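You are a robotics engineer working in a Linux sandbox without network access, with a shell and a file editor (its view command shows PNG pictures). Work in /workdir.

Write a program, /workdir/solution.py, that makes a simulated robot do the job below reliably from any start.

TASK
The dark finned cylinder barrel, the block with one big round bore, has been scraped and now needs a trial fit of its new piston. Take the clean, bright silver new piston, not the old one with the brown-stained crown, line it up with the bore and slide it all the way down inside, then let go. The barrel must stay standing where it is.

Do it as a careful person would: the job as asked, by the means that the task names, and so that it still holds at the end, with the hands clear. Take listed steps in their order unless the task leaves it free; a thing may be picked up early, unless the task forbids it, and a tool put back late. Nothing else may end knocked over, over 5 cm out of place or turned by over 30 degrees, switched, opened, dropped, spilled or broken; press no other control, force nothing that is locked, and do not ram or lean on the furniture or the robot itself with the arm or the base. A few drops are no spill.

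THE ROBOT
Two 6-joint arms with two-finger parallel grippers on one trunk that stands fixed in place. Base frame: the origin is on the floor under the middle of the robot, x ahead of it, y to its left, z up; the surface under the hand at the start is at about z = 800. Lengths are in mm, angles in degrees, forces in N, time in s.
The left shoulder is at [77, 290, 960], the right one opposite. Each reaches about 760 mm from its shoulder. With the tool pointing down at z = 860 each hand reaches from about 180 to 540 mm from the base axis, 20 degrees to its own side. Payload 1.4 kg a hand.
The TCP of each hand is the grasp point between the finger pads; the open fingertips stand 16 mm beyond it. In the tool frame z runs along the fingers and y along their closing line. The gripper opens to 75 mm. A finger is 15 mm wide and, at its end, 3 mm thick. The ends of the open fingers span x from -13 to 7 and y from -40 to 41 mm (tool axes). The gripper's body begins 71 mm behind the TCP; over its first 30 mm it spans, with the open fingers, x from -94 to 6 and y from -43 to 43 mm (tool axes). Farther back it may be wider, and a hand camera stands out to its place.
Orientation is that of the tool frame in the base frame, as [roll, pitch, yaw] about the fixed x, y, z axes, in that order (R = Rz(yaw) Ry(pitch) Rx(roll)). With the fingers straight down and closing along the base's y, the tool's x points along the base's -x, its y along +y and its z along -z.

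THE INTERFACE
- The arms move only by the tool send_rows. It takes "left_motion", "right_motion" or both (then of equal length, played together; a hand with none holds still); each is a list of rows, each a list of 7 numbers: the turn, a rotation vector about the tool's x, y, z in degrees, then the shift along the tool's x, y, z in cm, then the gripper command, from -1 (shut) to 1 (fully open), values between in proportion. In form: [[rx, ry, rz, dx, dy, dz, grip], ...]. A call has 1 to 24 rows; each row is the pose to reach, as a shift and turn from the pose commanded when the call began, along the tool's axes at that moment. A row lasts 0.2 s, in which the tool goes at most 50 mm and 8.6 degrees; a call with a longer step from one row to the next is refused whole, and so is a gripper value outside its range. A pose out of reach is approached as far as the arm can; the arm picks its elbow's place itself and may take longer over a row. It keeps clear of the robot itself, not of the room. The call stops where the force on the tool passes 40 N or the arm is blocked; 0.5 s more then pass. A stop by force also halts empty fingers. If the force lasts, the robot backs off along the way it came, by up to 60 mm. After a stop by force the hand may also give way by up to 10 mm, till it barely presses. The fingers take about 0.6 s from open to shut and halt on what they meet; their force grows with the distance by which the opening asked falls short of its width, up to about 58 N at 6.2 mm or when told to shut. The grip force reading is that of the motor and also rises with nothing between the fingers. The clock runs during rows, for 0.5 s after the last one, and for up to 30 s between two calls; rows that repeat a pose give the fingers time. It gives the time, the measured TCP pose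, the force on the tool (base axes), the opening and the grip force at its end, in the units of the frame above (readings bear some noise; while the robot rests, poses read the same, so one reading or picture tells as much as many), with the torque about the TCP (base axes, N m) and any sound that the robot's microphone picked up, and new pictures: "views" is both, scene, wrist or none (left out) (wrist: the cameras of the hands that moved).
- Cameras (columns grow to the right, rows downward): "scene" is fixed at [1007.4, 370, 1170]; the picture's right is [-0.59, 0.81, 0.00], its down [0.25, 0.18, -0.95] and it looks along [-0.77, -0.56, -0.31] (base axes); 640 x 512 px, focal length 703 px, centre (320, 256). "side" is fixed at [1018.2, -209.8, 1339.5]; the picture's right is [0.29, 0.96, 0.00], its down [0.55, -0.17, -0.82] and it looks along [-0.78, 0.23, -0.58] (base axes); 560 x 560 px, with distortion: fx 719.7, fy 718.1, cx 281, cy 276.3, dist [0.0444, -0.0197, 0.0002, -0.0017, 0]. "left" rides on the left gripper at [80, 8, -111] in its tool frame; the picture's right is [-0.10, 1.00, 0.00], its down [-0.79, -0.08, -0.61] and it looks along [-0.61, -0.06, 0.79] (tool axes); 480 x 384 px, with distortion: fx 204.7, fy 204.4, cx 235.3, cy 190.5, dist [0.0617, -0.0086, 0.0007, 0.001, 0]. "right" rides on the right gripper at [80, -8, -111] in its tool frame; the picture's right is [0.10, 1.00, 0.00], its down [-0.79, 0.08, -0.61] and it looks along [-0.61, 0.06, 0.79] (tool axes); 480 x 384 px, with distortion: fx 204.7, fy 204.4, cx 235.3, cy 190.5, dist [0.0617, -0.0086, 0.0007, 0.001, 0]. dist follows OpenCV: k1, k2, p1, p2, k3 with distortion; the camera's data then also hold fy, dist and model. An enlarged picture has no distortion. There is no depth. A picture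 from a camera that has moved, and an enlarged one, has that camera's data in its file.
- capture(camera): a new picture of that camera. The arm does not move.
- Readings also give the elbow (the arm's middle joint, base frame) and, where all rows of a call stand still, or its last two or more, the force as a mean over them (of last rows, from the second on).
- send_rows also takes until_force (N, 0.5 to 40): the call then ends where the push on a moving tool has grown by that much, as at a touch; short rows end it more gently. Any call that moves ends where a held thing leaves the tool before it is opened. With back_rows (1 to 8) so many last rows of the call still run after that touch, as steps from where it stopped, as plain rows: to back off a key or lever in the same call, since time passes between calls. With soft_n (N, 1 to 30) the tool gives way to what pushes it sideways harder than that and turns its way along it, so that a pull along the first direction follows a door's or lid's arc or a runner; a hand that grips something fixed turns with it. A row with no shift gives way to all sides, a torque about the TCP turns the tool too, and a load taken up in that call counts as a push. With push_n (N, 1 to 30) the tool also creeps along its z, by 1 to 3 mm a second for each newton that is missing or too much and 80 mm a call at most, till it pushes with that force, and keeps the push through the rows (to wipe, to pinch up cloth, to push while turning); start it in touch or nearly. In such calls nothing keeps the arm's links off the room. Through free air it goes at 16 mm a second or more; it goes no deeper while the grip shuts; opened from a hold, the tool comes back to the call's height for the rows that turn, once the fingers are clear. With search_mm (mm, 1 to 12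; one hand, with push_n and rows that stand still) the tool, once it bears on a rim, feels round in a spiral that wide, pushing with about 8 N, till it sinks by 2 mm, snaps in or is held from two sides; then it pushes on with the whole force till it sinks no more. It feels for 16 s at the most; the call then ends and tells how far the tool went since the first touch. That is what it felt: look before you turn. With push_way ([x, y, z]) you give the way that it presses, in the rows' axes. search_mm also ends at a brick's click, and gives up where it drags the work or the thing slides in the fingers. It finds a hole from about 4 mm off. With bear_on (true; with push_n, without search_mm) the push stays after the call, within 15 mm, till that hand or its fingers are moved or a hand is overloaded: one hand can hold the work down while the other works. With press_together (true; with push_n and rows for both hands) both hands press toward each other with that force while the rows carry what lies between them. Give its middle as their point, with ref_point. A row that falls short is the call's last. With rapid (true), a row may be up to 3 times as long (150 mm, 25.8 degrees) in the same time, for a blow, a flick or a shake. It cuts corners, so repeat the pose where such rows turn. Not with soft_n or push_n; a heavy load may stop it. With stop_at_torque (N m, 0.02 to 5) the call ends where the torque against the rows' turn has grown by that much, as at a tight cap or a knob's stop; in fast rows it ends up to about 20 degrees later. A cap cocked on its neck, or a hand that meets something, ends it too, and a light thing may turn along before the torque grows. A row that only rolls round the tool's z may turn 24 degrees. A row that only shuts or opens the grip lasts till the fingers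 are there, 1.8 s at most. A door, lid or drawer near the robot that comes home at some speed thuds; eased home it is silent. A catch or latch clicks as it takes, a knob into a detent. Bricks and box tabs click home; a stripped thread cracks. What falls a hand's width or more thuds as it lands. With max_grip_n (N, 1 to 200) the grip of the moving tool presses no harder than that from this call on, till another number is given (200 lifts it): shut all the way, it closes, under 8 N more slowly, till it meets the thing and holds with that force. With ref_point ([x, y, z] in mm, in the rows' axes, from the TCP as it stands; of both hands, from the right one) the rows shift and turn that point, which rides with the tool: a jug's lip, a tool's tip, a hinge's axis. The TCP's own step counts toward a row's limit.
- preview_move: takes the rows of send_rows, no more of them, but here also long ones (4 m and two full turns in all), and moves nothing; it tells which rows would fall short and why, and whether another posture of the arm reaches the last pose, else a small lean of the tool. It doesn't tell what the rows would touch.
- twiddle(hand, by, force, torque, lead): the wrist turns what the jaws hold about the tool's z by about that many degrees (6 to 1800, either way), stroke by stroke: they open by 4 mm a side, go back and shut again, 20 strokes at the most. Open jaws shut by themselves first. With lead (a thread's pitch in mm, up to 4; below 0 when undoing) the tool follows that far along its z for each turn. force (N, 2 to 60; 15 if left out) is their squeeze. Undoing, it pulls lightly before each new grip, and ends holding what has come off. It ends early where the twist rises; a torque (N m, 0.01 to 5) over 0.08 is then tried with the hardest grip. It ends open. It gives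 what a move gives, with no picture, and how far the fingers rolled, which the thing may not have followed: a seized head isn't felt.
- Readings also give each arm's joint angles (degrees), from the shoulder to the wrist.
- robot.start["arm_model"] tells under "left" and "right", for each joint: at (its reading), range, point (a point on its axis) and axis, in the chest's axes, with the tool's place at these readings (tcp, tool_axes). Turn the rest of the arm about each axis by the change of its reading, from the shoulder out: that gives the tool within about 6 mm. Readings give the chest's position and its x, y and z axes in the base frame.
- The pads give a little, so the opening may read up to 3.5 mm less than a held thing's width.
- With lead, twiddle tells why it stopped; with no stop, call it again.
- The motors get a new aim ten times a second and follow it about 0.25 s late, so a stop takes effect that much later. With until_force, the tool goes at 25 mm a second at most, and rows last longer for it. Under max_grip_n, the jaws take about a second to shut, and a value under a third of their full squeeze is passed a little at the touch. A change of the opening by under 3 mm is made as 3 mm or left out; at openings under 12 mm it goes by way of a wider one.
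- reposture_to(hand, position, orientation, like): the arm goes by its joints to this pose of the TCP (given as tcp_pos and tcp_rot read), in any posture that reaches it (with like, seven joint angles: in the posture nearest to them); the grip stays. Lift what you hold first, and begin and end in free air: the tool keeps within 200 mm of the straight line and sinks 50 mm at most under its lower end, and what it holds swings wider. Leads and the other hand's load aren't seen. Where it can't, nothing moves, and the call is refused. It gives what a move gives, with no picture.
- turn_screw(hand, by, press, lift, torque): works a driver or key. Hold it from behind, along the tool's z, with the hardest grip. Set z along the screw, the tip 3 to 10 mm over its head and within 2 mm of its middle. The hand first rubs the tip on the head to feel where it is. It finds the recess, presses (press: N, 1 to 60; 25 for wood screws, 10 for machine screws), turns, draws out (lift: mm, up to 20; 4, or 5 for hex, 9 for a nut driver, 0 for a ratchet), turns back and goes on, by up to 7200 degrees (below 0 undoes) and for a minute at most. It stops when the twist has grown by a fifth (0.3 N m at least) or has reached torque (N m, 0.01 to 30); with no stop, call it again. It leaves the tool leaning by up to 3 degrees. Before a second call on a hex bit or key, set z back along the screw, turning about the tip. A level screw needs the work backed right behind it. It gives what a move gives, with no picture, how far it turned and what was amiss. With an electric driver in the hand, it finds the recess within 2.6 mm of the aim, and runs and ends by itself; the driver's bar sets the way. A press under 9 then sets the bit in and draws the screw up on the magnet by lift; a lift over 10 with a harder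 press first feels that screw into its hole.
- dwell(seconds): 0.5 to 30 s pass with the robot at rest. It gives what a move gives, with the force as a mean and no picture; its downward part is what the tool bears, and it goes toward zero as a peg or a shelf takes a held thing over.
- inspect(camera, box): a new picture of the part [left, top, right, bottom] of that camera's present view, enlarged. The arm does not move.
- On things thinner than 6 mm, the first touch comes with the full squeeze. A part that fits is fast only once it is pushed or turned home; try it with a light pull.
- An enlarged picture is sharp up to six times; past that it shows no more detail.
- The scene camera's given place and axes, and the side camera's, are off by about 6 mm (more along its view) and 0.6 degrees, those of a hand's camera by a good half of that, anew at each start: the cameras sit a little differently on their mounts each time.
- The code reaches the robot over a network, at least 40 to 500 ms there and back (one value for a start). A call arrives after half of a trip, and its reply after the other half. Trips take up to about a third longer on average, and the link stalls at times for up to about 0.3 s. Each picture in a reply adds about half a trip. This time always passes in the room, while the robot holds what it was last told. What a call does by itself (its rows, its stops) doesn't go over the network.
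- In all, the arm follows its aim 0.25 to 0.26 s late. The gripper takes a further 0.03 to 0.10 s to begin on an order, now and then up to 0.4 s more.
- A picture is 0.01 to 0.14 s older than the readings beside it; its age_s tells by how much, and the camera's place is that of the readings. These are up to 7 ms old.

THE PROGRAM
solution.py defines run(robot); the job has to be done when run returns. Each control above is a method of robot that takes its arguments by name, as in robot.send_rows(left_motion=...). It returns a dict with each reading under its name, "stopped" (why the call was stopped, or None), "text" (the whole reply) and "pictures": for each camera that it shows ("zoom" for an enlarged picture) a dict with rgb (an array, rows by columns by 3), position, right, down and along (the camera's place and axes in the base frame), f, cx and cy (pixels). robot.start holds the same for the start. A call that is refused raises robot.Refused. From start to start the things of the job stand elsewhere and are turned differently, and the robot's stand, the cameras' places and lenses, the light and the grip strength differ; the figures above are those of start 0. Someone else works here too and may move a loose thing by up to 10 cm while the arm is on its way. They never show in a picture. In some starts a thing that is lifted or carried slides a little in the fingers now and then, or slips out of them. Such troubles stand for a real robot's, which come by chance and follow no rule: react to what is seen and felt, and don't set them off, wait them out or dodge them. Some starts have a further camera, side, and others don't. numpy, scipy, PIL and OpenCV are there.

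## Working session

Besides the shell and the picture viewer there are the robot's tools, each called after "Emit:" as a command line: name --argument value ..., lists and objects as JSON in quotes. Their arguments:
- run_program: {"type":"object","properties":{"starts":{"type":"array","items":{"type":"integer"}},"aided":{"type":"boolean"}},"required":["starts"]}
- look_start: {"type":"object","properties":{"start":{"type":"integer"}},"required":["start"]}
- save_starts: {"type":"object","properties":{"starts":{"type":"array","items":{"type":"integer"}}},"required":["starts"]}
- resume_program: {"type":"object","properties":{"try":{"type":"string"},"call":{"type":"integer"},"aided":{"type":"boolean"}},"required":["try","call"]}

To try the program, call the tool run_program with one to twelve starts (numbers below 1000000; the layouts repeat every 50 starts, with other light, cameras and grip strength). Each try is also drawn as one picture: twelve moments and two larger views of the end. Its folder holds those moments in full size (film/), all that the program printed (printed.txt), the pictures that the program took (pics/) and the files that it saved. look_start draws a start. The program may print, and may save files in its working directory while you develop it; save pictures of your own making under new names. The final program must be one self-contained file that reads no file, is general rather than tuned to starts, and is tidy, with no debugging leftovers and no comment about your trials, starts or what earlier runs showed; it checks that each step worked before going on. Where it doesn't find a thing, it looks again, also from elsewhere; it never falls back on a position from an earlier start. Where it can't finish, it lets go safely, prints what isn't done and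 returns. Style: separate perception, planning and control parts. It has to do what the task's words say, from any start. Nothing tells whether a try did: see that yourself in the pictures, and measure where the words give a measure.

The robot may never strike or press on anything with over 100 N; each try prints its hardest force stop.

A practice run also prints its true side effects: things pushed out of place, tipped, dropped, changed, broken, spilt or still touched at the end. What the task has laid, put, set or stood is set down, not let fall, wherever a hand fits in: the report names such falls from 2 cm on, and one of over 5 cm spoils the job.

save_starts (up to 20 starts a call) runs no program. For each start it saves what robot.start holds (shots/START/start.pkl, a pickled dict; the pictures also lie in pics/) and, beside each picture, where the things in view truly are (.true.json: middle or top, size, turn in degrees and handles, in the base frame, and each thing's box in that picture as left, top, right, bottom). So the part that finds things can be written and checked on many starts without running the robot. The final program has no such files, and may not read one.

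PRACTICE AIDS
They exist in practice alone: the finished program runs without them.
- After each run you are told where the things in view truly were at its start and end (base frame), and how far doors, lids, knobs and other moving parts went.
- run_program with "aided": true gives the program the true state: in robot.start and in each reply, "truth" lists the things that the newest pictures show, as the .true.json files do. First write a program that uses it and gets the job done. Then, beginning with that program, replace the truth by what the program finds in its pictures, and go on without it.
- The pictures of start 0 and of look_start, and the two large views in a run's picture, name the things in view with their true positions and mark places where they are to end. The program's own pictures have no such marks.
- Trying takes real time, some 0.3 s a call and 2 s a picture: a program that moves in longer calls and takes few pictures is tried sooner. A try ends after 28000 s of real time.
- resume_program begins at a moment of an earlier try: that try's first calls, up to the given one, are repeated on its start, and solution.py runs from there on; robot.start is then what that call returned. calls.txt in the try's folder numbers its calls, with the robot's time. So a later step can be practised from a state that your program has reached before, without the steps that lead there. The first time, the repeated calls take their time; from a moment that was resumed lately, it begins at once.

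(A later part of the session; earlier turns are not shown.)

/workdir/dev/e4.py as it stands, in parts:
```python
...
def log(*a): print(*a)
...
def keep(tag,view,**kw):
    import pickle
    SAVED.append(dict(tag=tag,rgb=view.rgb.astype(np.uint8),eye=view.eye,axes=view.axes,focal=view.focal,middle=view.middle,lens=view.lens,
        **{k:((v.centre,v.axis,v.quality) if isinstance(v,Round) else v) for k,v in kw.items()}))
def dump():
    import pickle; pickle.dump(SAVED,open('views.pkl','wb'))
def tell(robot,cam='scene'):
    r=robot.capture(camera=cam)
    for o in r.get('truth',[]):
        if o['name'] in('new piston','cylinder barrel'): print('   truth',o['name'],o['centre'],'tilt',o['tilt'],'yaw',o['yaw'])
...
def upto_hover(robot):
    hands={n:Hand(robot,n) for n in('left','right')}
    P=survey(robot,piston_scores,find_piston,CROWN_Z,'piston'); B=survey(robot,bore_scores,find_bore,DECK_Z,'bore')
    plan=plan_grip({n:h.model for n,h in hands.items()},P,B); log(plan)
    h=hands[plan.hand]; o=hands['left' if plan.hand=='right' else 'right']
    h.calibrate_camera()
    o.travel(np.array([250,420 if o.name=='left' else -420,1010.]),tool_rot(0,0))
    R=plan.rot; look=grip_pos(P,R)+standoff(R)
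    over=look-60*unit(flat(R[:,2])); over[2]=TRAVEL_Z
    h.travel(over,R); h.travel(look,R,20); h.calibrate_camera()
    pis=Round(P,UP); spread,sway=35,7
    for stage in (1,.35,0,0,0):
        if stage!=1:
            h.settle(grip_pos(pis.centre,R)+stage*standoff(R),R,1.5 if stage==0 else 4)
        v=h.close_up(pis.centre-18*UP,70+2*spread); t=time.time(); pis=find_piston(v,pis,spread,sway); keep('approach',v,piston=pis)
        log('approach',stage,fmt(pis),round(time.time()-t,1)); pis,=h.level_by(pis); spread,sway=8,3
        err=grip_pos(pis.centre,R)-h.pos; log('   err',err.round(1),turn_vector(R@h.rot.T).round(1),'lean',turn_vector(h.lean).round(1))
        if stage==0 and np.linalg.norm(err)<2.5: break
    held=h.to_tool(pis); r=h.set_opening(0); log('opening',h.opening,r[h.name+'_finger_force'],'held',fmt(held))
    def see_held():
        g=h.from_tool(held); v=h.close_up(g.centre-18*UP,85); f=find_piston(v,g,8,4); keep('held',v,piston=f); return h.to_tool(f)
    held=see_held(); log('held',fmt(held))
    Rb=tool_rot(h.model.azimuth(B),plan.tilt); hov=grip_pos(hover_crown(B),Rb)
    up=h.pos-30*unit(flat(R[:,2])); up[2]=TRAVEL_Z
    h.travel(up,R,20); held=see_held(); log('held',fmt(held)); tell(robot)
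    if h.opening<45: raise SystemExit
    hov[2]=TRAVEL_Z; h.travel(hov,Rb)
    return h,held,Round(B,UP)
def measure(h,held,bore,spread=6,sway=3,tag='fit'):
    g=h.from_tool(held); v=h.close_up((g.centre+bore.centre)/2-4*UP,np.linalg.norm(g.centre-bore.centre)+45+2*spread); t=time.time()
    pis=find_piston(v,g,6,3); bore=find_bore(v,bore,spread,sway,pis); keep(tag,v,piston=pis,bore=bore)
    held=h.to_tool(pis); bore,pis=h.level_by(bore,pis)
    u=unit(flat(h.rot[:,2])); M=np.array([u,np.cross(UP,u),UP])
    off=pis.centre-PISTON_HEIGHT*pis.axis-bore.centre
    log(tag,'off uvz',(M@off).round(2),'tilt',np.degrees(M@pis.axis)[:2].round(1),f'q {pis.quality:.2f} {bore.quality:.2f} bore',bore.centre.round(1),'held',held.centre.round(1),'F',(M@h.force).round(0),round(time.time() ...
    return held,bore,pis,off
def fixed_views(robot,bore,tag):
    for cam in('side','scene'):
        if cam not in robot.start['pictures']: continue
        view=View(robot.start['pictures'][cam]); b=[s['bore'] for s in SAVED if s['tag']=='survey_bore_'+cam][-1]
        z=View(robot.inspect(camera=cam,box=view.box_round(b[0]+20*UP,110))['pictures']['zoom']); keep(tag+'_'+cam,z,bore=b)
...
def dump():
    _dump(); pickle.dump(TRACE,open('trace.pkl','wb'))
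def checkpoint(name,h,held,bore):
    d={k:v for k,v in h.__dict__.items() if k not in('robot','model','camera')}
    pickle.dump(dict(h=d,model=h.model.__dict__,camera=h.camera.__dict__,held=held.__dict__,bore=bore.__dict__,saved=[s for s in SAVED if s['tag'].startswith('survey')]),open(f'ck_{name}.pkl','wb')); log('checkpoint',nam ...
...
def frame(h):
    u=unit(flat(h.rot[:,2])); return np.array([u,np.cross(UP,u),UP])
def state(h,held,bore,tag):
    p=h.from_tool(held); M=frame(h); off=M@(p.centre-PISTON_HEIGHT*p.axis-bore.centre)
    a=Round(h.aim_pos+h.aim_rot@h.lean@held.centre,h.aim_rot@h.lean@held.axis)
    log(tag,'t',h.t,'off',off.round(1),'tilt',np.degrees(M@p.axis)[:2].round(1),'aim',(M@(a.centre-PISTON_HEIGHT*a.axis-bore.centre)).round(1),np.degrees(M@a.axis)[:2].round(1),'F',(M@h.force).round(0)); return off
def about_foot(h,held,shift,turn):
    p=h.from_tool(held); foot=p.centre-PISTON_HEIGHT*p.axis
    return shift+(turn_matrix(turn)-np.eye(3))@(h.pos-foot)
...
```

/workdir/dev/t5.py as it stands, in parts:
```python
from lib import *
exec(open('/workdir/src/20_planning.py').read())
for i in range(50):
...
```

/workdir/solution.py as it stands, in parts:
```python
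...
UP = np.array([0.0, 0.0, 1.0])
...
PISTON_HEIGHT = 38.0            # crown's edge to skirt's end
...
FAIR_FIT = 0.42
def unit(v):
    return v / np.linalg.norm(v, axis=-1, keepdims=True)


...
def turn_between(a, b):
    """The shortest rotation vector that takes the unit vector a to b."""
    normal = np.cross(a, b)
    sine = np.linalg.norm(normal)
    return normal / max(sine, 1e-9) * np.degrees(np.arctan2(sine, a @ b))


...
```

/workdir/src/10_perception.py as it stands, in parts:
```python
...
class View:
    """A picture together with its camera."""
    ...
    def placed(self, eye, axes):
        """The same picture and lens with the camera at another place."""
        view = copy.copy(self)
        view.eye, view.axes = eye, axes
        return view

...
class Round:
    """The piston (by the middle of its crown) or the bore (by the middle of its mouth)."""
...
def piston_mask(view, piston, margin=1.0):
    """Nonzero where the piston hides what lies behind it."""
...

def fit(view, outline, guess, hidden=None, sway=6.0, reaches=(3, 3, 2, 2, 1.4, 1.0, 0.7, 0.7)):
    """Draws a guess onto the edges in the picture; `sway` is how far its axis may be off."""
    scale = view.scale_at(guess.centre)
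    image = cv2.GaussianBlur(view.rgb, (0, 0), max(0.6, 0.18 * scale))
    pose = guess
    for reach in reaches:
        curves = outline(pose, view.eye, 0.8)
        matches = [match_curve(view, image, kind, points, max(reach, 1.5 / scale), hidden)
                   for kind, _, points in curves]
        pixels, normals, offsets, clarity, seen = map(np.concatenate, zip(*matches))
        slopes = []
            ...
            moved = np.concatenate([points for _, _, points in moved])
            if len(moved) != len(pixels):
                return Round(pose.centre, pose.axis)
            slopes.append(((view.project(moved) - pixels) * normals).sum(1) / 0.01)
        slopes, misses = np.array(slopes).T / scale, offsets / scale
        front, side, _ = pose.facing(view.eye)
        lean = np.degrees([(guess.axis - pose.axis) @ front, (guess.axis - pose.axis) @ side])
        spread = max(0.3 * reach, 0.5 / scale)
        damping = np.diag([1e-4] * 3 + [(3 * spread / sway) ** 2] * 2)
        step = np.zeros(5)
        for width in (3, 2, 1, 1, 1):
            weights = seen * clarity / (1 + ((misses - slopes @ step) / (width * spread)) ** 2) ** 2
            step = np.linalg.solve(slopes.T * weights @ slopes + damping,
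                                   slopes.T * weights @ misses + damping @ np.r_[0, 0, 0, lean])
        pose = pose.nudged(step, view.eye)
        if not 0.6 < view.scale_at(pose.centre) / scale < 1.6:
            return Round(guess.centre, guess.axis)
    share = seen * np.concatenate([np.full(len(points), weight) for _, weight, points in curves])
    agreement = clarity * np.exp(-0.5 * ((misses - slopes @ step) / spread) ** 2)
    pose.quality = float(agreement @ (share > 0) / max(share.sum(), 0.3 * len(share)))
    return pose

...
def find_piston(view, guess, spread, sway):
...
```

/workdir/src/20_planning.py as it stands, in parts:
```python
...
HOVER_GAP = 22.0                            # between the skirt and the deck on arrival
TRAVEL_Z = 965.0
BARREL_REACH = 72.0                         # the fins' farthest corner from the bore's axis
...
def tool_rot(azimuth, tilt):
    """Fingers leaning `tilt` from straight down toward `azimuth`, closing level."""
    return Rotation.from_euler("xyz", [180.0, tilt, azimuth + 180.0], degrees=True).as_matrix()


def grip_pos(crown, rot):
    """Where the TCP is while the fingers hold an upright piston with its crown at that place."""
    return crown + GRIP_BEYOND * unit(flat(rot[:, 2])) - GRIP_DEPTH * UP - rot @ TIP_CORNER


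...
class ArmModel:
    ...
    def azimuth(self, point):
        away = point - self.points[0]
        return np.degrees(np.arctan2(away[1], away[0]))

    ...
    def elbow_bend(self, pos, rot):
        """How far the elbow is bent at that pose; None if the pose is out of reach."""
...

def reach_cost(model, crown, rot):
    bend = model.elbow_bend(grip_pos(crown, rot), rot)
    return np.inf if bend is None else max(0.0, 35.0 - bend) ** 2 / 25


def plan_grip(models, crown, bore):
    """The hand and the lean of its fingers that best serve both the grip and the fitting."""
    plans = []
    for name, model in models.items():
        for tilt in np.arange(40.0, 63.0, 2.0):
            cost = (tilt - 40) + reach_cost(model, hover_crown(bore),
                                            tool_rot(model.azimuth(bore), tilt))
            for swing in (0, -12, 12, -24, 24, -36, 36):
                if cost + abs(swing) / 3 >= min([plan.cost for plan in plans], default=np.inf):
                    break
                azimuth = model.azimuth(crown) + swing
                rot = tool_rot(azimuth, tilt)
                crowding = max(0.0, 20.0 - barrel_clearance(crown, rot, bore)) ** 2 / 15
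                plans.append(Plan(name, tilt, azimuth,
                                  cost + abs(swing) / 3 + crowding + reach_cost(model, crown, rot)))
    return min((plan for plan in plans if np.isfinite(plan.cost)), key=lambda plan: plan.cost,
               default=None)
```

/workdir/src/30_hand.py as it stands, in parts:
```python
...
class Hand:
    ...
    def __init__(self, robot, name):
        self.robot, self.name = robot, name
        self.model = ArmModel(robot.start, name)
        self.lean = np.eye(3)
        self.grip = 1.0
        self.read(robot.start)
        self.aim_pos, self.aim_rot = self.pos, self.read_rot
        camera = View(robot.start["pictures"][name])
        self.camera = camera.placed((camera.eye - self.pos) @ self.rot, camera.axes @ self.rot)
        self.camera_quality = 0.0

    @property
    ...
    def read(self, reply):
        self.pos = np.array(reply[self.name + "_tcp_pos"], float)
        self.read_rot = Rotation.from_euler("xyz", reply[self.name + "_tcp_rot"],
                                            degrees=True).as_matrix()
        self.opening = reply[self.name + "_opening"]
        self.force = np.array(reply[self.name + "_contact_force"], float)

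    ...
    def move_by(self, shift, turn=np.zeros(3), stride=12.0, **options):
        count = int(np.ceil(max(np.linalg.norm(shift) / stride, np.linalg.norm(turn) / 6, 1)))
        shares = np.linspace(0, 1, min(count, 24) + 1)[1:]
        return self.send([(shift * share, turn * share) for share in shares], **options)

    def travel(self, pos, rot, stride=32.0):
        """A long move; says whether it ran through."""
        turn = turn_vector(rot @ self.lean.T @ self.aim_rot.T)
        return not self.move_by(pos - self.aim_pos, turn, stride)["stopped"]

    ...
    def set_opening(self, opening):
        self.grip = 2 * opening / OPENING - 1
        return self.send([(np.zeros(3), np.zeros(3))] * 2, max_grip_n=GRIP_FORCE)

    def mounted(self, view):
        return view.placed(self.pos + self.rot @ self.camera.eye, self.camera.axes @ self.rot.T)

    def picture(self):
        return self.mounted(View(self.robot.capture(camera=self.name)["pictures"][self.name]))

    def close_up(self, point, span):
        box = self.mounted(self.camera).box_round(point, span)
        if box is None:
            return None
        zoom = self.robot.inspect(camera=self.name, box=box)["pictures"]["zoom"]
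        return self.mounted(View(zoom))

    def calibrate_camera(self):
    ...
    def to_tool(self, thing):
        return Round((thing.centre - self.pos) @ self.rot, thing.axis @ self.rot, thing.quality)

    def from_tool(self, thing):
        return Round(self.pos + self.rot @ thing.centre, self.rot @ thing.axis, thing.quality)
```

```bash
cd /workdir && python - <<'E'
p='src/30_hand.py'; s=open(p).read()
s=s.replace("""        camera = View(robot.start["pictures"][name])
        self.camera = camera.placed((camera.eye - self.pos) @ self.rot, camera.axes @ self.rot)
""","""        camera = View(robot.start["pictures"][name])
        self.given_eye = (camera.eye - self.pos) @ self.rot
        self.camera = camera.placed(self.given_eye, camera.axes @ self.rot)
""")
s=s.replace("""        count = int(np.ceil(max(np.linalg.norm(shift) / stride, np.linalg.norm(turn) / 6, 1)))
        shares = np.linspace(0, 1, min(count, 24) + 1)[1:]
""","""        \"\"\"A move that eases in and out and ends at rest; `stride` is its mean mm to a row.\"\"\"
        count = int(np.ceil(max(np.linalg.norm(shift), 4 * np.linalg.norm(turn)) / stride)) + 1
        shares = np.linspace(0, 1, min(count, 22) + 1)[1:]
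        shares = np.r_[shares ** 2 * (3 - 2 * shares), 1, 1]
""")
s=s.replace("""    def picture(self):
        return self.mounted(View(self.robot.capture(camera=self.name)["pictures"][self.name]))
""","""    def steady_view(self, take):
        \"\"\"Takes a picture, anew if the arm was still moving, and updates the readings by it.\"\"\"
        for _ in range(3):
            view, before = View(take()), self.pos
            self.read_rot = Rotation.from_matrix(view.axes.T @ self.camera.axes).as_matrix()
            self.pos = view.eye - self.read_rot @ self.given_eye
            if np.linalg.norm(self.pos - before) < 1.0:
                break
            log('   unsteady', (self.pos - before).round(1))
            self.read(self.robot.dwell(seconds=0.5))
        return self.mounted(view)

    def picture(self):
        return self.steady_view(lambda: self.robot.capture(camera=self.name)["pictures"][self.name])
""")
s=s.replace("""        zoom = self.robot.inspect(camera=self.name, box=box)["pictures"]["zoom"]
        return self.mounted(View(zoom))
""","""        return self.steady_view(
            lambda: self.robot.inspect(camera=self.name, box=box)["pictures"]["zoom"])
""")
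open(p,'w').write(s)

p='src/10_perception.py'; s=open(p).read()
s=s.replace("""def fit(view, outline, guess, hidden=None, sway=6.0, reaches=(3, 3, 2, 2, 1.4, 1.0, 0.7, 0.7)):
    \"\"\"Draws a guess onto the edges in the picture; `sway` is how far its axis may be off.\"\"\"
""","""def fit(view, outline, guess, hidden=None, sway=6.0, slack=100.0,
        reaches=(3, 3, 2, 2, 1.4, 1.0, 0.7, 0.7)):
    \"\"\"Draws a guess onto the edges in the picture.

    `sway` is how far the guess's axis may be off, `slack` how far its centre.
    \"\"\"
""")
s=s.replace("""        damping = np.diag([1e-4] * 3 + [(3 * spread / sway) ** 2] * 2)
""","""        damping = np.diag((3 * spread / np.array([slack] * 3 + [sway] * 2)) ** 2)
        pull = damping @ np.r_[guess.centre - pose.centre, lean]
""")
s=s.replace("slopes.T * weights @ misses + damping @ np.r_[0, 0, 0, lean])","slopes.T * weights @ misses + pull)")
open(p,'w').write(s)

p='src/20_planning.py'; s=open(p).read()
s=s.replace("TRAVEL_Z = 965.0","ENTRY_TILT = 7.0\nTRAVEL_Z = 965.0")
s=s.replace("""def reach_cost(model, crown, rot):
    bend = model.elbow_bend(grip_pos(crown, rot), rot)
    return np.inf if bend is None else max(0.0, 35.0 - bend) ** 2 / 25
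""","""def reach_cost(model, crown, rot):
    \"\"\"A nearly straight arm makes fine moves badly.\"\"\"
    bend = model.elbow_bend(grip_pos(crown, rot), rot)
    return np.inf if bend is None else max(0.0, 75.0 - bend) ** 2 / 40
""")
s=s.replace("tool_rot(model.azimuth(bore), tilt))","tool_rot(model.azimuth(bore), tilt - ENTRY_TILT))")
s=s.replace("np.arange(40.0, 63.0, 2.0)","np.arange(46.0, 63.0, 2.0)").replace("(tilt - 40)","(tilt - 46)")
open(p,'w').write(s)
E
cat > dev/e5.py <<'E'
def watch(h,held,bore,tag):
    g=h.from_tool(held); v=h.close_up((g.centre+bore.centre)/2-4*UP,np.linalg.norm(g.centre-bore.centre)+50)
    pis=find_piston(v,h.from_tool(held),6,3); b=fit(v,bore_outline,Round(bore.centre,UP),piston_mask(v,pis),sway=.2,slack=2); keep(tag,v,piston=pis,bore=b)
    held=h.to_tool(pis); M=frame(h); off=M@(pis.centre-PISTON_HEIGHT*pis.axis-b.centre)
    log(tag,'SEEN off',off.round(1),'tilt',np.degrees(M@pis.axis)[:2].round(1),f'q {pis.quality:.2f} {b.quality:.2f} bore moved',(M@(b.centre-bore.centre)).round(1),'held',held.centre.round(1),np.degrees(held.axis[:2]).round(1))
    return held,b,pis,off
def insert(robot,h,held,bore,short=4.5,tilt=7,side=0):
    M=frame(h); axis=unit(UP+np.tan(np.radians(tilt))*M[0]); pis=h.from_tool(held); off=state(h,held,bore,'start')
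    for gap in(26,19,12,12,12):
        turn=turn_between(pis.axis,axis); miss=np.array([-short,side,gap])-off
        if gap==12 and np.linalg.norm(miss[:2])<1.2 and abs(miss[2])<4: break
        if gap<26: turn*=0; miss[2]=min(miss[2],0) if off[2]>8 else miss[2]
        h.move_by(about_foot(h,held,miss@M,turn),turn,stride=4); held,b,pis,off=watch(h,held,bore,'hover')
        if b.quality>FAIR_FIT: bore=Round(b.centre,UP)
    checkpoint('c',h,held,bore); tell(robot)
    h.move_by((2-off[2])*UP,stride=3); off=state(h,held,bore,'low'); stalls=0
    for k in range(12):
        z=off[2]; h.move_by(-3*UP,stride=1.5); off=state(h,held,bore,'down')
        stalls=stalls+1 if off[2]<3 and z-off[2]<1 else 0
        if stalls>=3 or off[2]<-4: break
    watch(h,held,bore,'down'); tell(robot)
    p=h.from_tool(held); turn=turn_between(p.axis,UP)/4
    for k in range(4):
        h.move_by(about_foot(h,held,-1*UP,turn),turn,stride=2); off=state(h,held,bore,'turn')
    watch(h,held,bore,'turned'); tell(robot)
    for k in range(6):
        if off[2]<-14: break
        h.move_by(-4*UP,stride=2); off=state(h,held,bore,'in')
    watch(h,held,bore,'in'); fixed_views(robot,bore,'down'); tell(robot)
    if off[2]<-5:
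        r=h.set_opening(57); tell(robot); robot.dwell(seconds=2); tell(robot)
        h.move_by(60*UP); tell(robot); fixed_views(robot,bore,'end'); keep('end',h.picture())
E
cat > dev/m10.py <<'E'
def run(robot):
  try:
    h,held,bore=upto_hover(robot)
    held,bore,pis,off=measure(h,held,bore,30,4); checkpoint('a',h,held,bore)
    insert(robot,h,held,bore)
  except SystemExit: log('gave up')
  finally: dump()
E
sed -i 's/hov\[2\]=TRAVEL_Z; h.travel(hov,Rb)/hov[2]=TRAVEL_Z; h.travel(hov,tool_rot(h.model.azimuth(B),plan.tilt-ENTRY_TILT),20)/' dev/e4.py
cat src/*.py dev/e4.py dev/e5.py dev/m10.py > solution.py
```

```text
(no output)
```

Emit:
run_program --starts '[1,6]' --aided true

```text
start 1: the program crashed; ended at 18 s after 7 calls; force stops 0; side effects: none; picture: runs/016_start1/film.png
truly, at the start (base frame, mm): new piston middle [494.0, -30.0, 820.0], turned -72.0 degrees; cylinder bore top [626.0, 151.0, 800.0], turned -119.0 degrees; dowel pin middle [616.0, 117.0, 888.0], turned -149.0 degrees; dowel pin middle [636.0, 185.0, 888.0], turned -148.0 degrees; cylinder barrel middle [629.0, 142.0, 844.0], turned -149.0 degrees; air filter box middle [734.0, 338.0, 843.0], turned -90.0 degrees
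truly, at the end (base frame, mm): new piston middle [494.0, -30.0, 820.0], turned -72.0 degrees; cylinder bore top [626.0, 151.0, 800.0], turned -119.0 degrees; dowel pin middle [616.0, 117.0, 888.0], turned -149.0 degrees; dowel pin middle [636.0, 185.0, 888.0], turned -148.0 degrees; cylinder barrel middle [629.0, 142.0, 844.0], turned -149.0 degrees; air filter box middle [734.0, 338.0, 843.0], turned -90.0 degrees
piston side [479.  -46.6 845.9] [0.4 0.4] q0.70
piston scene [500.6 -10.7 841.8] [-0.3 -0.1] q0.59
bore side [614.5 138.3 887.1] [0.3 0.3] q0.86
bore scene [628.9 164.  889.5] [-0.4 -0.1] q0.78
Plan(hand='left', tilt=np.float64(50.0), azimuth=np.float64(-39.31527579267473), cost=np.float64(5.933590334601781))
fingers [-2.  -0.2 -2.4] 0.59
Traceback (most recent call last):
  File "solution.py", line 847, in run
    h,held,bore=upto_hover(robot)
                ~~~~~~~~~~^^^^^^^
  File "solution.py", line 717, in upto_hover
    h.travel(over,R); h.travel(look,R,20); h.calibrate_camera()
    ~~~~~~~~^^^^^^^^
  File "solution.py", line 617, in travel
    return not self.move_by(pos - self.aim_pos, turn, stride)["stopped"]
               ~~~~~~~~~~~~^^^^^^^^^^^^^^^^^^^^^^^^^^^^^^^^^^
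  File "solution.py", line 612, in move_by
    return self.send([(shift * share, turn * share) for share in shares], **options)
           ~~~~~~~~~^^^^^^^^^^^^^^^^^^^^^^^^^^^^^^^^^^^^^^^^^^^^^^^^^^^^^^^^^^^^^^^^
  File "solution.py", line 597, in send
    reply = self.robot.send_rows(**{self.name + "_motion": np.array(rows).tolist()}, **options)
Refused: row 4 steps farther than a row can; nothing moved

start 6: the program crashed; ended at 14 s after 7 calls; force stops 0; side effects: none; picture: runs/016_start6/film.png
truly, at the start (base frame, mm): new piston middle [414.0, -158.0, 820.0], turned 162.0 degrees; cylinder bore top [454.0, 41.0, 800.0], turned -12.0 degrees; dowel pin middle [418.0, 41.0, 888.0], turned -42.0 degrees; cylinder barrel middle [462.0, 47.0, 844.0], turned -42.0 degrees; dowel pin middle [490.0, 41.0, 888.0], turned -42.0 degrees; air filter box middle [684.0, 288.0, 843.0], turned -90.0 degrees
truly, at the end (base frame, mm): new piston middle [414.0, -158.0, 820.0], turned 162.0 degrees; cylinder bore top [454.0, 41.0, 800.0], turned -12.0 degrees; dowel pin middle [418.0, 41.0, 888.0], turned -42.0 degrees; cylinder barrel middle [462.0, 47.0, 844.0], turned -42.0 degrees; dowel pin middle [490.0, 41.0, 888.0], turned -42.0 degrees; air filter box middle [684.0, 288.0, 843.0], turned -90.0 degrees
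piston side [ 417.5 -157.5  841. ] [-0.4 -0. ] q0.69
piston scene [ 417.6 -159.4  841.3] [-0.5 -0.2] q0.65
bore side [452.8  40.  887.8] [-0.3 -0.1] q0.83
bore scene [455.2  44.1 889.2] [-0.3 -0.2] q0.72
Plan(hand='left', tilt=np.float64(46.0), azimuth=np.float64(-52.15768444554005), cost=np.float64(0.0))
fingers [ 1.3  0.8 -0.8] 0.47
Traceback (most recent call last):
  File "solution.py", line 847, in run
    h,held,bore=upto_hover(robot)
                ~~~~~~~~~~^^^^^^^
  File "solution.py", line 717, in upto_hover
    h.travel(over,R); h.travel(look,R,20); h.calibrate_camera()
    ~~~~~~~~^^^^^^^^
  File "solution.py", line 617, in travel
    return not self.move_by(pos - self.aim_pos, turn, stride)["stopped"]
               ~~~~~~~~~~~~^^^^^^^^^^^^^^^^^^^^^^^^^^^^^^^^^^
  File "solution.py", line 612, in move_by
    return self.send([(shift * share, turn * share) for share in shares], **options)
           ~~~~~~~~~^^^^^^^^^^^^^^^^^^^^^^^^^^^^^^^^^^^^^^^^^^^^^^^^^^^^^^^^^^^^^^^^
  File "solution.py", line 597, in send
    reply = self.robot.send_rows(**{self.name + "_motion": np.array(rows).tolist()}, **options)
Refused: row 4 steps farther than a row can; nothing moved
```

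```bash
cd /workdir && for d in runs/016*; do echo $d; grep -v "truth cyl.*tilt 0" $d/printed.txt; done
```

```text
runs/016_start1
piston side [479.  -46.6 845.9] [0.4 0.4] q0.70
piston scene [500.6 -10.7 841.8] [-0.3 -0.1] q0.59
bore side [614.5 138.3 887.1] [0.3 0.3] q0.86
bore scene [628.9 164.  889.5] [-0.4 -0.1] q0.78
Plan(hand='left', tilt=np.float64(50.0), azimuth=np.float64(-39.31527579267473), cost=np.float64(5.933590334601781))
fingers [-2.  -0.2 -2.4] 0.59
Traceback (most recent call last):
  File "solution.py", line 847, in run
    h,held,bore=upto_hover(robot)
                ~~~~~~~~~~^^^^^^^
  File "solution.py", line 717, in upto_hover
    h.travel(over,R); h.travel(look,R,20); h.calibrate_camera()
    ~~~~~~~~^^^^^^^^
  File "solution.py", line 617, in travel
    return not self.move_by(pos - self.aim_pos, turn, stride)["stopped"]
               ~~~~~~~~~~~~^^^^^^^^^^^^^^^^^^^^^^^^^^^^^^^^^^
  File "solution.py", line 612, in move_by
    return self.send([(shift * share, turn * share) for share in shares], **options)
           ~~~~~~~~~^^^^^^^^^^^^^^^^^^^^^^^^^^^^^^^^^^^^^^^^^^^^^^^^^^^^^^^^^^^^^^^^
  File "solution.py", line 597, in send
    reply = self.robot.send_rows(**{self.name + "_motion": np.array(rows).tolist()}, **options)
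Refused: row 4 steps farther than a row can; nothing moved
runs/016_start6
piston side [ 417.5 -157.5  841. ] [-0.4 -0. ] q0.69
piston scene [ 417.6 -159.4  841.3] [-0.5 -0.2] q0.65
bore side [452.8  40.  887.8] [-0.3 -0.1] q0.83
bore scene [455.2  44.1 889.2] [-0.3 -0.2] q0.72
Plan(hand='left', tilt=np.float64(46.0), azimuth=np.float64(-52.15768444554005), cost=np.float64(0.0))
fingers [ 1.3  0.8 -0.8] 0.47
Traceback (most recent call last):
  File "solution.py", line 847, in run
    h,held,bore=upto_hover(robot)
                ~~~~~~~~~~^^^^^^^
  File "solution.py", line 717, in upto_hover
    h.travel(over,R); h.travel(look,R,20); h.calibrate_camera()
    ~~~~~~~~^^^^^^^^
  File "solution.py", line 617, in travel
    return not self.move_by(pos - self.aim_pos, turn, stride)["stopped"]
               ~~~~~~~~~~~~^^^^^^^^^^^^^^^^^^^^^^^^^^^^^^^^^^
  File "solution.py", line 612, in move_by
    return self.send([(shift * share, turn * share) for share in shares], **options)
           ~~~~~~~~~^^^^^^^^^^^^^^^^^^^^^^^^^^^^^^^^^^^^^^^^^^^^^^^^^^^^^^^^^^^^^^^^
  File "solution.py", line 597, in send
    reply = self.robot.send_rows(**{self.name + "_motion": np.array(rows).tolist()}, **options)
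Refused: row 4 steps farther than a row can; nothing moved
```

```bash
cd /workdir && sed -i 's/max(np.linalg.norm(shift), 4 \* np.linalg.norm(turn))/max(np.linalg.norm(shift), 6 * np.linalg.norm(turn))/; s/stride=32.0/stride=25.0/' src/30_hand.py && cat src/*.py dev/e4.py dev/e5.py dev/m10.py > solution.py
```

```text
(no output)
```

Emit:
run_program --starts '[1,6]' --aided true

```text
start 1: the program ran to its end; ended at 113 s after 65 calls; force stops 0; side effects: none; picture: runs/017_start1/film.png
truly, at the start (base frame, mm): new piston middle [494.0, -30.0, 820.0], turned -72.0 degrees; cylinder bore top [626.0, 151.0, 800.0], turned -119.0 degrees; dowel pin middle [616.0, 117.0, 888.0], turned -149.0 degrees; dowel pin middle [636.0, 185.0, 888.0], turned -148.0 degrees; cylinder barrel middle [629.0, 142.0, 844.0], turned -149.0 degrees; air filter box middle [734.0, 338.0, 843.0], turned -90.0 degrees
truly, at the end (base frame, mm): new piston middle [627.0, 150.0, 900.0], turned -49.0 degrees; cylinder bore top [626.0, 151.0, 800.0], turned -118.0 degrees; dowel pin middle [617.0, 116.0, 888.0], turned -148.0 degrees; dowel pin middle [636.0, 185.0, 888.0], turned -148.0 degrees; cylinder barrel middle [630.0, 141.0, 844.0], turned -148.0 degrees; air filter box middle [734.0, 338.0, 843.0], turned -90.0 degrees; bottle cap middle [897.0, 38.0, 843.0], turned 149.0 degrees; pliers middle [920.0, 220.0, 808.0], turned 38.0 degrees; pressure plate middle [684.0, 445.0, 812.0], turned -90.0 degrees; petrol bottle middle [832.0, -71.0, 843.0], turned 149.0 degrees; pipe-handled hammer middle [846.0, 405.0, 813.0], turned -96.0 degrees; large spanner middle [650.0, 525.0, 804.0], turned 144.0 degrees; engine bracket middle [655.0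, 548.0, 802.0], turned 144.0 degrees; tommy bar middle [717.0, 553.0, 804.0], turned -71.0 degrees; deep socket middle [758.0, 544.0, 811.0], turned -100.0 degrees
.4] aim [-1.7 -0.7 -2.2] [5.7 0.3] F [2. 1. 1.]
down t 67.8 off [-2.4 -0.1 -1.9] tilt [5.7 0.4] aim [-1.7 -0.7 -5.2] [5.7 0.3] F [4. 1. 3.]
down t 69.6 off [-2.4  0.  -2.1] tilt [5.7 0.4] aim [-1.7 -0.7 -8.2] [5.7 0.3] F [6. 1. 4.]
down t 71.4 off [-2.2 -0.2 -2.4] tilt [5.6 0.4] aim [ -1.7  -0.7 -11.2] [5.7 0.3] F [4. 1. 6.]
down t 73.3 off [-2.1 -0.3 -2.5] tilt [5.2 0.2] aim [ -1.7  -0.7 -14.2] [5.7 0.2] F [3. 0. 6.]
down SEEN off [-2.  -0.2 -2.4] tilt [5.9 0.2] q 0.57 0.00 bore moved [0. 0. 0.] held [-1.9  0.1  0.8] [-43.8   0.7]
   truth new piston [628.0, 150.0, 905.0] tilt 8 yaw -49.0
   truth cylinder barrel [629.0, 142.0, 844.0] tilt 0 yaw -148.0
turn t 77.8 off [-2.1  0.2 -2.1] tilt [3.9 0.2] aim [ -1.7  -0.7 -15.2] [4.4 0.2] F [-1.  1.  5.]
turn t 80.1 off [-1.8 -0.2 -3. ] tilt [2.8 0.1] aim [ -1.8  -0.7 -16.2] [3.1 0.1] F [ 2. -1.  5.]
turn t 82.3 off [-0.  -0.3 -6.4] tilt [1.3 0.2] aim [ -1.7  -0.7 -17.2] [1.8 0.1] F [1. 1. 4.]
turn t 84.5 off [-1.7 -0.1 -6.7] tilt [-0.2  0. ] aim [ -1.8  -0.7 -18.2] [0.5 0.1] F [ 1. -0.  6.]
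turned SEEN off [-2.6  0.2 -7.1] tilt [ 1.3 -0.2] q 0.55 0.00 bore moved [0. 0. 0.] held [-1.6  0.1  0.8] [-44.4   0.5]
   truth new piston [627.0, 151.0, 900.0] tilt 2 yaw -49.0
   truth cylinder barrel [630.0, 142.0, 844.0] tilt 0 yaw -148.0
in t 88.9 off [-1.8  0.  -7.2] tilt [-0.2  0. ] aim [ -1.8  -0.7 -22.2] [0.5 0.1] F [-2.  0.  4.]
in t 90.7 off [-1.4 -0.  -7.6] tilt [-0.4 -0. ] aim [ -1.8  -0.7 -26.2] [0.5 0.1] F [-1.  1.  8.]
in t 92.5 off [-0.3 -0.  -7.5] tilt [-0.9 -0. ] aim [ -1.8  -0.7 -30.2] [0.5 0.1] F [1. 1. 8.]
in t 94.4 off [ 1.6  0.1 -7.5] tilt [-1.6 -0.1] aim [ -1.8  -0.7 -34.2] [0.5 0.1] F [-1. -0.  8.]
in t 96.2 off [ 2.9  0.8 -7.5] tilt [-2.  -0.1] aim [ -1.8  -0.7 -38.2] [0.5 0.1] F [-3.  1.  8.]
in t 98.1 off [ 4.5  0.2 -7.6] tilt [-2.5 -0.2] aim [ -1.8  -0.7 -42.2] [0.5 0.1] F [-4. -0.  9.]
in SEEN off [ 5.3 -0.3 -7.5] tilt [ 2.8 -0.5] q 0.49 0.02 bore moved [ 0.1 -0.2  0.2] held [-4.3 -0.8  3.9] [-46.7   0.5]
   truth new piston [632.0, 150.0, 901.0] tilt 4 yaw -48.0
   truth cylinder barrel [632.0, 141.0, 845.0] tilt 3 yaw -148.0
   truth new piston [627.0, 150.0, 900.0] tilt 2 yaw -49.0
   truth cylinder barrel [630.0, 141.0, 844.0] tilt 0 yaw -148.0
   truth new piston [627.0, 150.0, 900.0] tilt 2 yaw -49.0
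   truth cylinder barrel [630.0, 141.0, 844.0] tilt 0 yaw -148.0
   truth new piston [627.0, 150.0, 900.0] tilt 2 yaw -49.0
   truth cylinder barrel [630.0, 141.0, 844.0] tilt 0 yaw -148.0

start 6: the program ran to its end; ended at 74 s after 55 calls; force stops 0; side effects: new piston is still touched; picture: runs/017_start6/film.png
truly, at the start (base frame, mm): new piston middle [414.0, -158.0, 820.0], turned 162.0 degrees; cylinder bore top [454.0, 41.0, 800.0], turned -12.0 degrees; dowel pin middle [418.0, 41.0, 888.0], turned -42.0 degrees; cylinder barrel middle [462.0, 47.0, 844.0], turned -42.0 degrees; dowel pin middle [490.0, 41.0, 888.0], turned -42.0 degrees; air filter box middle [684.0, 288.0, 843.0], turned -90.0 degrees
truly, at the end (base frame, mm): new piston middle [467.0, 32.0, 906.0], turned -178.0 degrees; cylinder bore top [455.0, 41.0, 803.0], turned -12.0 degrees; dowel pin middle [427.0, 35.0, 894.0], turned -43.0 degrees; dowel pin middle [499.0, 35.0, 888.0], turned -43.0 degrees; cylinder barrel middle [467.0, 44.0, 847.0], turned -43.0 degrees; air filter box middle [684.0, 288.0, 843.0], turned -90.0 degrees; petrol bottle middle [782.0, -121.0, 843.0], turned 149.0 degrees; pliers middle [870.0, 170.0, 808.0], turned 38.0 degrees
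0.8  0.1] held [-3.4  0.1  0.1] [-40.1   0.4]
hover SEEN off [-3.8  0.4 12.1] tilt [5.7 0.1] q 0.71 0.82 bore moved [ 0.  -0.3 -0.1] held [-3.6  0.1  0.5] [-40.1   0.4]
checkpoint c t 41.6
   truth new piston [454.0, 41.0, 919.0] tilt 8 yaw -179.0
   truth cylinder barrel [462.0, 47.0, 844.0] tilt 0 yaw -42.0
low t 44.1 off [-3.1  0.2  1.5] tilt [ 5.8 -0. ] aim [-0.2 -0.6 -1.4] [5.4 0.1] F [-0.  1.  2.]
down t 45.7 off [-1.9  0.4 -1.2] tilt [ 5.6 -0.1] aim [-0.2 -0.6 -4.4] [5.4 0.1] F [-1.  0.  2.]
down t 47.3 off [-1.8  0.6 -1.8] tilt [ 5.5 -0.2] aim [-0.2 -0.6 -7.4] [5.4 0.1] F [2. 0. 4.]
down t 49.1 off [-1.8  0.7 -2.4] tilt [ 5.5 -0.2] aim [ -0.2  -0.6 -10.4] [5.4 0.1] F [2. 0. 6.]
down t 50.6 off [-1.6  0.7 -2.6] tilt [ 5.3 -0.2] aim [ -0.2  -0.6 -13.4] [5.4 0.1] F [1. 0. 6.]
down SEEN off [-1.1 -0.  -2. ] tilt [4.7 0.1] q 0.62 0.00 bore moved [0. 0. 0.] held [-3.8  0.   0.3] [-39.6   0.5]
   truth new piston [456.0, 40.0, 905.0] tilt 7 yaw -179.0
   truth cylinder barrel [462.0, 47.0, 844.0] tilt 0 yaw -42.0
turn t 53.0 off [-0.9  0.5 -2.6] tilt [ 3.7 -0.1] aim [ -0.2  -0.6 -14.4] [4.1 0.1] F [1. 0. 6.]
turn t 55.0 off [-0.3  0.8 -2.7] tilt [ 2.5 -0.1] aim [ -0.2  -0.6 -15.4] [2.8 0.1] F [-0.  0.  6.]
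turn t 57.0 off [ 0.6  0.8 -2.6] tilt [ 0.7 -0.1] aim [ -0.2  -0.6 -16.4] [1.5 0.1] F [-0. -1.  9.]
turn t 59.0 off [ 1.2  0.9 -2.5] tilt [-0.6  0.1] aim [ -0.2  -0.6 -17.4] [0.2 0.1] F [-1.  0.  8.]
turned SEEN off [-3.4  0.6 -2.2] tilt [6.4 0.1] q 0.53 0.00 bore moved [0. 0. 0.] held [-3.6  0.2  0.5] [-44.8   0.4]
   truth new piston [456.0, 40.0, 905.0] tilt 8 yaw -179.0
   truth cylinder barrel [462.0, 47.0, 844.0] tilt 0 yaw -42.0
in t 62.2 off [ 2.9  0.8 -2.5] tilt [-1.2  0.1] aim [ -0.2  -0.6 -21.4] [0.2 0.1] F [-2.  0.  8.]
in t 63.8 off [ 4.7  0.3 -2.6] tilt [-1.9  0.1] aim [ -0.2  -0.6 -25.4] [0.2 0.1] F [-3. -0.  8.]
in t 65.3 off [ 6.8  0.1 -2.6] tilt [-2.7  0.2] aim [ -0.2  -0.6 -29.4] [0.2 0.1] F [-4. -0.  8.]
in t 66.9 off [10.1  0.1 -2.6] tilt [-3.6  0.2] aim [ -0.2  -0.6 -33.4] [0.2 0.1] F [-5.  1.  9.]
in t 68.5 off [13.7 -0.5 -2.3] tilt [-4.6  0.2] aim [ -0.2  -0.6 -37.4] [0.2 0.1] F [-5.  1.  9.]
in t 70.1 off [19.  -0.4 -2. ] tilt [-5.9  0.3] aim [ -0.2  -0.6 -41.4] [0.2 0.1] F [-4.  0.  9.]
in SEEN off [21.7  1.7 -0.3] tilt [-4.  -3.3] q 0.29 0.01 bore moved [ 0.  -0.2 -0. ] held [-7.2  0.1  2.5] [-41.3  -3.3]
   truth new piston [467.0, 32.0, 906.0] tilt 16 yaw -178.0
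   truth cylinder barrel [467.0, 44.0, 847.0] tilt 7 yaw -43.0
```

```bash
cd /workdir && for d in runs/017*; do echo $d; grep -v "truth cyl.*tilt 0" $d/printed.txt | tail -n +5; done
```

```text
runs/017_start1
Plan(hand='left', tilt=np.float64(50.0), azimuth=np.float64(-39.315274977531374), cost=np.float64(5.933565835604811))
fingers [-2.  -0.2 -2.4] 0.59
approach 1 [490.2 -39.  852.8] [-1.3  2.8] q0.73 1.1
   err [ 47.4 -23.2 -42.5] [-3.  -1.6 -0.4] lean [-0.9  2.8  1.1]
approach 0.35 [491.2 -35.1 850.8] [-0.4  0.2] q0.74 0.1
   err [ 13.5  -7.4 -21.2] [-0.5 -0.4  0.3] lean [-0.8  3.2  1. ]
approach 0 [491.5 -35.9 850.4] [ 0.8 -0.5] q0.60 0.1
   err [-0.3  0.3 -0. ] [0.6 1.  0.1] lean [-0.9  2.3  1.1]
opening 49.2 33.2 held [-5.   0.   3.6] [-44.7   0.2] q0.60
held [-2.6  0.2  2.7] [-44.7   0.2] q0.62
held [-2.8 -0.4  2.9] [-44.6   0.6] q0.55
   truth new piston [466.0, -8.0, 918.0] tilt 4 yaw -72.0
fit off uvz [-20.34 -18.73  30.31] tilt [7.5 0.5] q 0.59 0.81 bore [626.7 149.6 898.1] held [-1.8 -0.   0.7] F [-7.  0. -3.] 0.8
checkpoint a t 41.9
start t 41.9 off [-20.3 -18.7  30.3] tilt [7.5 0.5] aim [-17.7 -15.2  29.9] [7.  0.7] F [-7.  0. -3.]
hover SEEN off [-5.7  1.8 24.2] tilt [7.1 0.1] q 0.59 0.82 bore moved [-0.2  0.3  0.1] held [-1.5  0.1  0.5] [-43.7   0.5]
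hover SEEN off [-4.8  2.  22.8] tilt [7.  0.1] q 0.58 0.82 bore moved [ 0.1 -1.1 -0. ] held [-1.6  0.1  0.5] [-43.7   0.5]
hover SEEN off [-3.9  2.  11.2] tilt [6.5 0.1] q 0.54 0.78 bore moved [-0.1 -1.1  0. ] held [-1.7  0.1  0.4] [-43.4   0.5]
hover SEEN off [-3.4  1.6  9.3] tilt [7.9 0.2] q 0.57 0.76 bore moved [ 0.1 -0.9  0.2] held [-2.5 -0.2  2.2] [-44.3   0.6]
hover SEEN off [-5.2  1.1  7.6] tilt [6.7 0.2] q 0.58 0.71 bore moved [ 0.1 -0.4 -0. ] held [-1.8  0.2  0.4] [-43.4   0.7]
checkpoint c t 58.6
   truth new piston [626.0, 152.0, 914.0] tilt 9 yaw -49.0
low t 62.3 off [-5.5  0.8  1.9] tilt [6.7 0.3] aim [-1.7 -0.7  3.8] [5.7 0.2] F [2. 0. 1.]
down t 64.1 off [-4.4  0.4  0.1] tilt [6.4 0.4] aim [-1.7 -0.7  0.8] [5.7 0.3] F [3. 0. 1.]
down t 65.9 off [-2.7  0.  -0.5] tilt [6.  0.4] aim [-1.7 -0.7 -2.2] [5.7 0.3] F [2. 1. 1.]
down t 67.8 off [-2.4 -0.1 -1.9] tilt [5.7 0.4] aim [-1.7 -0.7 -5.2] [5.7 0.3] F [4. 1. 3.]
down t 69.6 off [-2.4  0.  -2.1] tilt [5.7 0.4] aim [-1.7 -0.7 -8.2] [5.7 0.3] F [6. 1. 4.]
down t 71.4 off [-2.2 -0.2 -2.4] tilt [5.6 0.4] aim [ -1.7  -0.7 -11.2] [5.7 0.3] F [4. 1. 6.]
down t 73.3 off [-2.1 -0.3 -2.5] tilt [5.2 0.2] aim [ -1.7  -0.7 -14.2] [5.7 0.2] F [3. 0. 6.]
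down SEEN off [-2.  -0.2 -2.4] tilt [5.9 0.2] q 0.57 0.00 bore moved [0. 0. 0.] held [-1.9  0.1  0.8] [-43.8   0.7]
   truth new piston [628.0, 150.0, 905.0] tilt 8 yaw -49.0
turn t 77.8 off [-2.1  0.2 -2.1] tilt [3.9 0.2] aim [ -1.7  -0.7 -15.2] [4.4 0.2] F [-1.  1.  5.]
turn t 80.1 off [-1.8 -0.2 -3. ] tilt [2.8 0.1] aim [ -1.8  -0.7 -16.2] [3.1 0.1] F [ 2. -1.  5.]
turn t 82.3 off [-0.  -0.3 -6.4] tilt [1.3 0.2] aim [ -1.7  -0.7 -17.2] [1.8 0.1] F [1. 1. 4.]
turn t 84.5 off [-1.7 -0.1 -6.7] tilt [-0.2  0. ] aim [ -1.8  -0.7 -18.2] [0.5 0.1] F [ 1. -0.  6.]
turned SEEN off [-2.6  0.2 -7.1] tilt [ 1.3 -0.2] q 0.55 0.00 bore moved [0. 0. 0.] held [-1.6  0.1  0.8] [-44.4   0.5]
   truth new piston [627.0, 151.0, 900.0] tilt 2 yaw -49.0
in t 88.9 off [-1.8  0.  -7.2] tilt [-0.2  0. ] aim [ -1.8  -0.7 -22.2] [0.5 0.1] F [-2.  0.  4.]
in t 90.7 off [-1.4 -0.  -7.6] tilt [-0.4 -0. ] aim [ -1.8  -0.7 -26.2] [0.5 0.1] F [-1.  1.  8.]
in t 92.5 off [-0.3 -0.  -7.5] tilt [-0.9 -0. ] aim [ -1.8  -0.7 -30.2] [0.5 0.1] F [1. 1. 8.]
in t 94.4 off [ 1.6  0.1 -7.5] tilt [-1.6 -0.1] aim [ -1.8  -0.7 -34.2] [0.5 0.1] F [-1. -0.  8.]
in t 96.2 off [ 2.9  0.8 -7.5] tilt [-2.  -0.1] aim [ -1.8  -0.7 -38.2] [0.5 0.1] F [-3.  1.  8.]
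in t 98.1 off [ 4.5  0.2 -7.6] tilt [-2.5 -0.2] aim [ -1.8  -0.7 -42.2] [0.5 0.1] F [-4. -0.  9.]
in SEEN off [ 5.3 -0.3 -7.5] tilt [ 2.8 -0.5] q 0.49 0.02 bore moved [ 0.1 -0.2  0.2] held [-4.3 -0.8  3.9] [-46.7   0.5]
   truth new piston [632.0, 150.0, 901.0] tilt 4 yaw -48.0
   truth cylinder barrel [632.0, 141.0, 845.0] tilt 3 yaw -148.0
   truth new piston [627.0, 150.0, 900.0] tilt 2 yaw -49.0
   truth new piston [627.0, 150.0, 900.0] tilt 2 yaw -49.0
   truth new piston [627.0, 150.0, 900.0] tilt 2 yaw -49.0
runs/017_start6
Plan(hand='left', tilt=np.float64(46.0), azimuth=np.float64(-52.1580000595466), cost=np.float64(0.0))
fingers [ 1.3  0.8 -0.8] 0.47
approach 1 [ 411.7 -170.8  854.4] [-3.3  1.4] q0.81 1.2
   err [ 21.6 -50.3 -43.7] [-1.7 -3.6 -0.5] lean [ 1.2  3.2 -1.2]
   unsteady [-0.5 -0.8  0.3]
   unsteady [-0.5 -0.8  0.4]
   unsteady [-0.6 -0.8  0.4]
approach 0.35 [ 409.1 -170.3  852.6] [-0.3 -0. ] q0.80 0.1
   err [  8.6 -13.5 -18.6] [ 0.3 -0.4  0.5] lean [ 1.4  3.3 -1.4]
approach 0 [ 408.4 -171.   853. ] [-0.1  0.4] q0.71 0.1
   err [ 1.  -0.2  1. ] [-0.3 -0.1  0. ] lean [ 1.3  3.7 -1.3]
opening 49.4 33.9 held [-5.7  0.7  2.9] [-41.    0.1] q0.71
held [-3.9  0.   1.2] [-40.7   0.5] q0.77
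held [-3.6  0.1  0.3] [-39.9   0.5] q0.69
   truth new piston [390.0, -131.0, 915.0] tilt 2 yaw 162.0
fit off uvz [-13.26   2.1   23.35] tilt [6.  0.5] q 0.78 0.86 bore [455.2  33.3 898.7] held [-3.5  0.   0.6] F [ 5. -0.  1.] 0.5
checkpoint a t 34.8
start t 34.8 off [-13.3   2.1  23.3] tilt [6.  0.5] aim [-11.1   3.8  30.2] [4.9 0.7] F [ 5. -0.  1.]
hover SEEN off [-6.   3.  32.2] tilt [5.8 0.3] q 0.70 0.86 bore moved [-0.2 -1.7 -0.5] held [-3.6  0.1  0.5] [-40.1   0.4]
hover SEEN off [-4.6  2.1 23.6] tilt [5.7 0.2] q 0.73 0.86 bore moved [-0.2 -0.8  0.1] held [-3.4  0.1  0.1] [-40.1   0.4]
hover SEEN off [-3.8  0.4 12.1] tilt [5.7 0.1] q 0.71 0.82 bore moved [ 0.  -0.3 -0.1] held [-3.6  0.1  0.5] [-40.1   0.4]
checkpoint c t 41.6
   truth new piston [454.0, 41.0, 919.0] tilt 8 yaw -179.0
low t 44.1 off [-3.1  0.2  1.5] tilt [ 5.8 -0. ] aim [-0.2 -0.6 -1.4] [5.4 0.1] F [-0.  1.  2.]
down t 45.7 off [-1.9  0.4 -1.2] tilt [ 5.6 -0.1] aim [-0.2 -0.6 -4.4] [5.4 0.1] F [-1.  0.  2.]
down t 47.3 off [-1.8  0.6 -1.8] tilt [ 5.5 -0.2] aim [-0.2 -0.6 -7.4] [5.4 0.1] F [2. 0. 4.]
down t 49.1 off [-1.8  0.7 -2.4] tilt [ 5.5 -0.2] aim [ -0.2  -0.6 -10.4] [5.4 0.1] F [2. 0. 6.]
down t 50.6 off [-1.6  0.7 -2.6] tilt [ 5.3 -0.2] aim [ -0.2  -0.6 -13.4] [5.4 0.1] F [1. 0. 6.]
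down SEEN off [-1.1 -0.  -2. ] tilt [4.7 0.1] q 0.62 0.00 bore moved [0. 0. 0.] held [-3.8  0.   0.3] [-39.6   0.5]
   truth new piston [456.0, 40.0, 905.0] tilt 7 yaw -179.0
turn t 53.0 off [-0.9  0.5 -2.6] tilt [ 3.7 -0.1] aim [ -0.2  -0.6 -14.4] [4.1 0.1] F [1. 0. 6.]
turn t 55.0 off [-0.3  0.8 -2.7] tilt [ 2.5 -0.1] aim [ -0.2  -0.6 -15.4] [2.8 0.1] F [-0.  0.  6.]
turn t 57.0 off [ 0.6  0.8 -2.6] tilt [ 0.7 -0.1] aim [ -0.2  -0.6 -16.4] [1.5 0.1] F [-0. -1.  9.]
turn t 59.0 off [ 1.2  0.9 -2.5] tilt [-0.6  0.1] aim [ -0.2  -0.6 -17.4] [0.2 0.1] F [-1.  0.  8.]
turned SEEN off [-3.4  0.6 -2.2] tilt [6.4 0.1] q 0.53 0.00 bore moved [0. 0. 0.] held [-3.6  0.2  0.5] [-44.8   0.4]
   truth new piston [456.0, 40.0, 905.0] tilt 8 yaw -179.0
in t 62.2 off [ 2.9  0.8 -2.5] tilt [-1.2  0.1] aim [ -0.2  -0.6 -21.4] [0.2 0.1] F [-2.  0.  8.]
in t 63.8 off [ 4.7  0.3 -2.6] tilt [-1.9  0.1] aim [ -0.2  -0.6 -25.4] [0.2 0.1] F [-3. -0.  8.]
in t 65.3 off [ 6.8  0.1 -2.6] tilt [-2.7  0.2] aim [ -0.2  -0.6 -29.4] [0.2 0.1] F [-4. -0.  8.]
in t 66.9 off [10.1  0.1 -2.6] tilt [-3.6  0.2] aim [ -0.2  -0.6 -33.4] [0.2 0.1] F [-5.  1.  9.]
in t 68.5 off [13.7 -0.5 -2.3] tilt [-4.6  0.2] aim [ -0.2  -0.6 -37.4] [0.2 0.1] F [-5.  1.  9.]
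in t 70.1 off [19.  -0.4 -2. ] tilt [-5.9  0.3] aim [ -0.2  -0.6 -41.4] [0.2 0.1] F [-4.  0.  9.]
in SEEN off [21.7  1.7 -0.3] tilt [-4.  -3.3] q 0.29 0.01 bore moved [ 0.  -0.2 -0. ] held [-7.2  0.1  2.5] [-41.3  -3.3]
   truth new piston [467.0, 32.0, 906.0] tilt 16 yaw -178.0
   truth cylinder barrel [467.0, 44.0, 847.0] tilt 7 yaw -43.0
```

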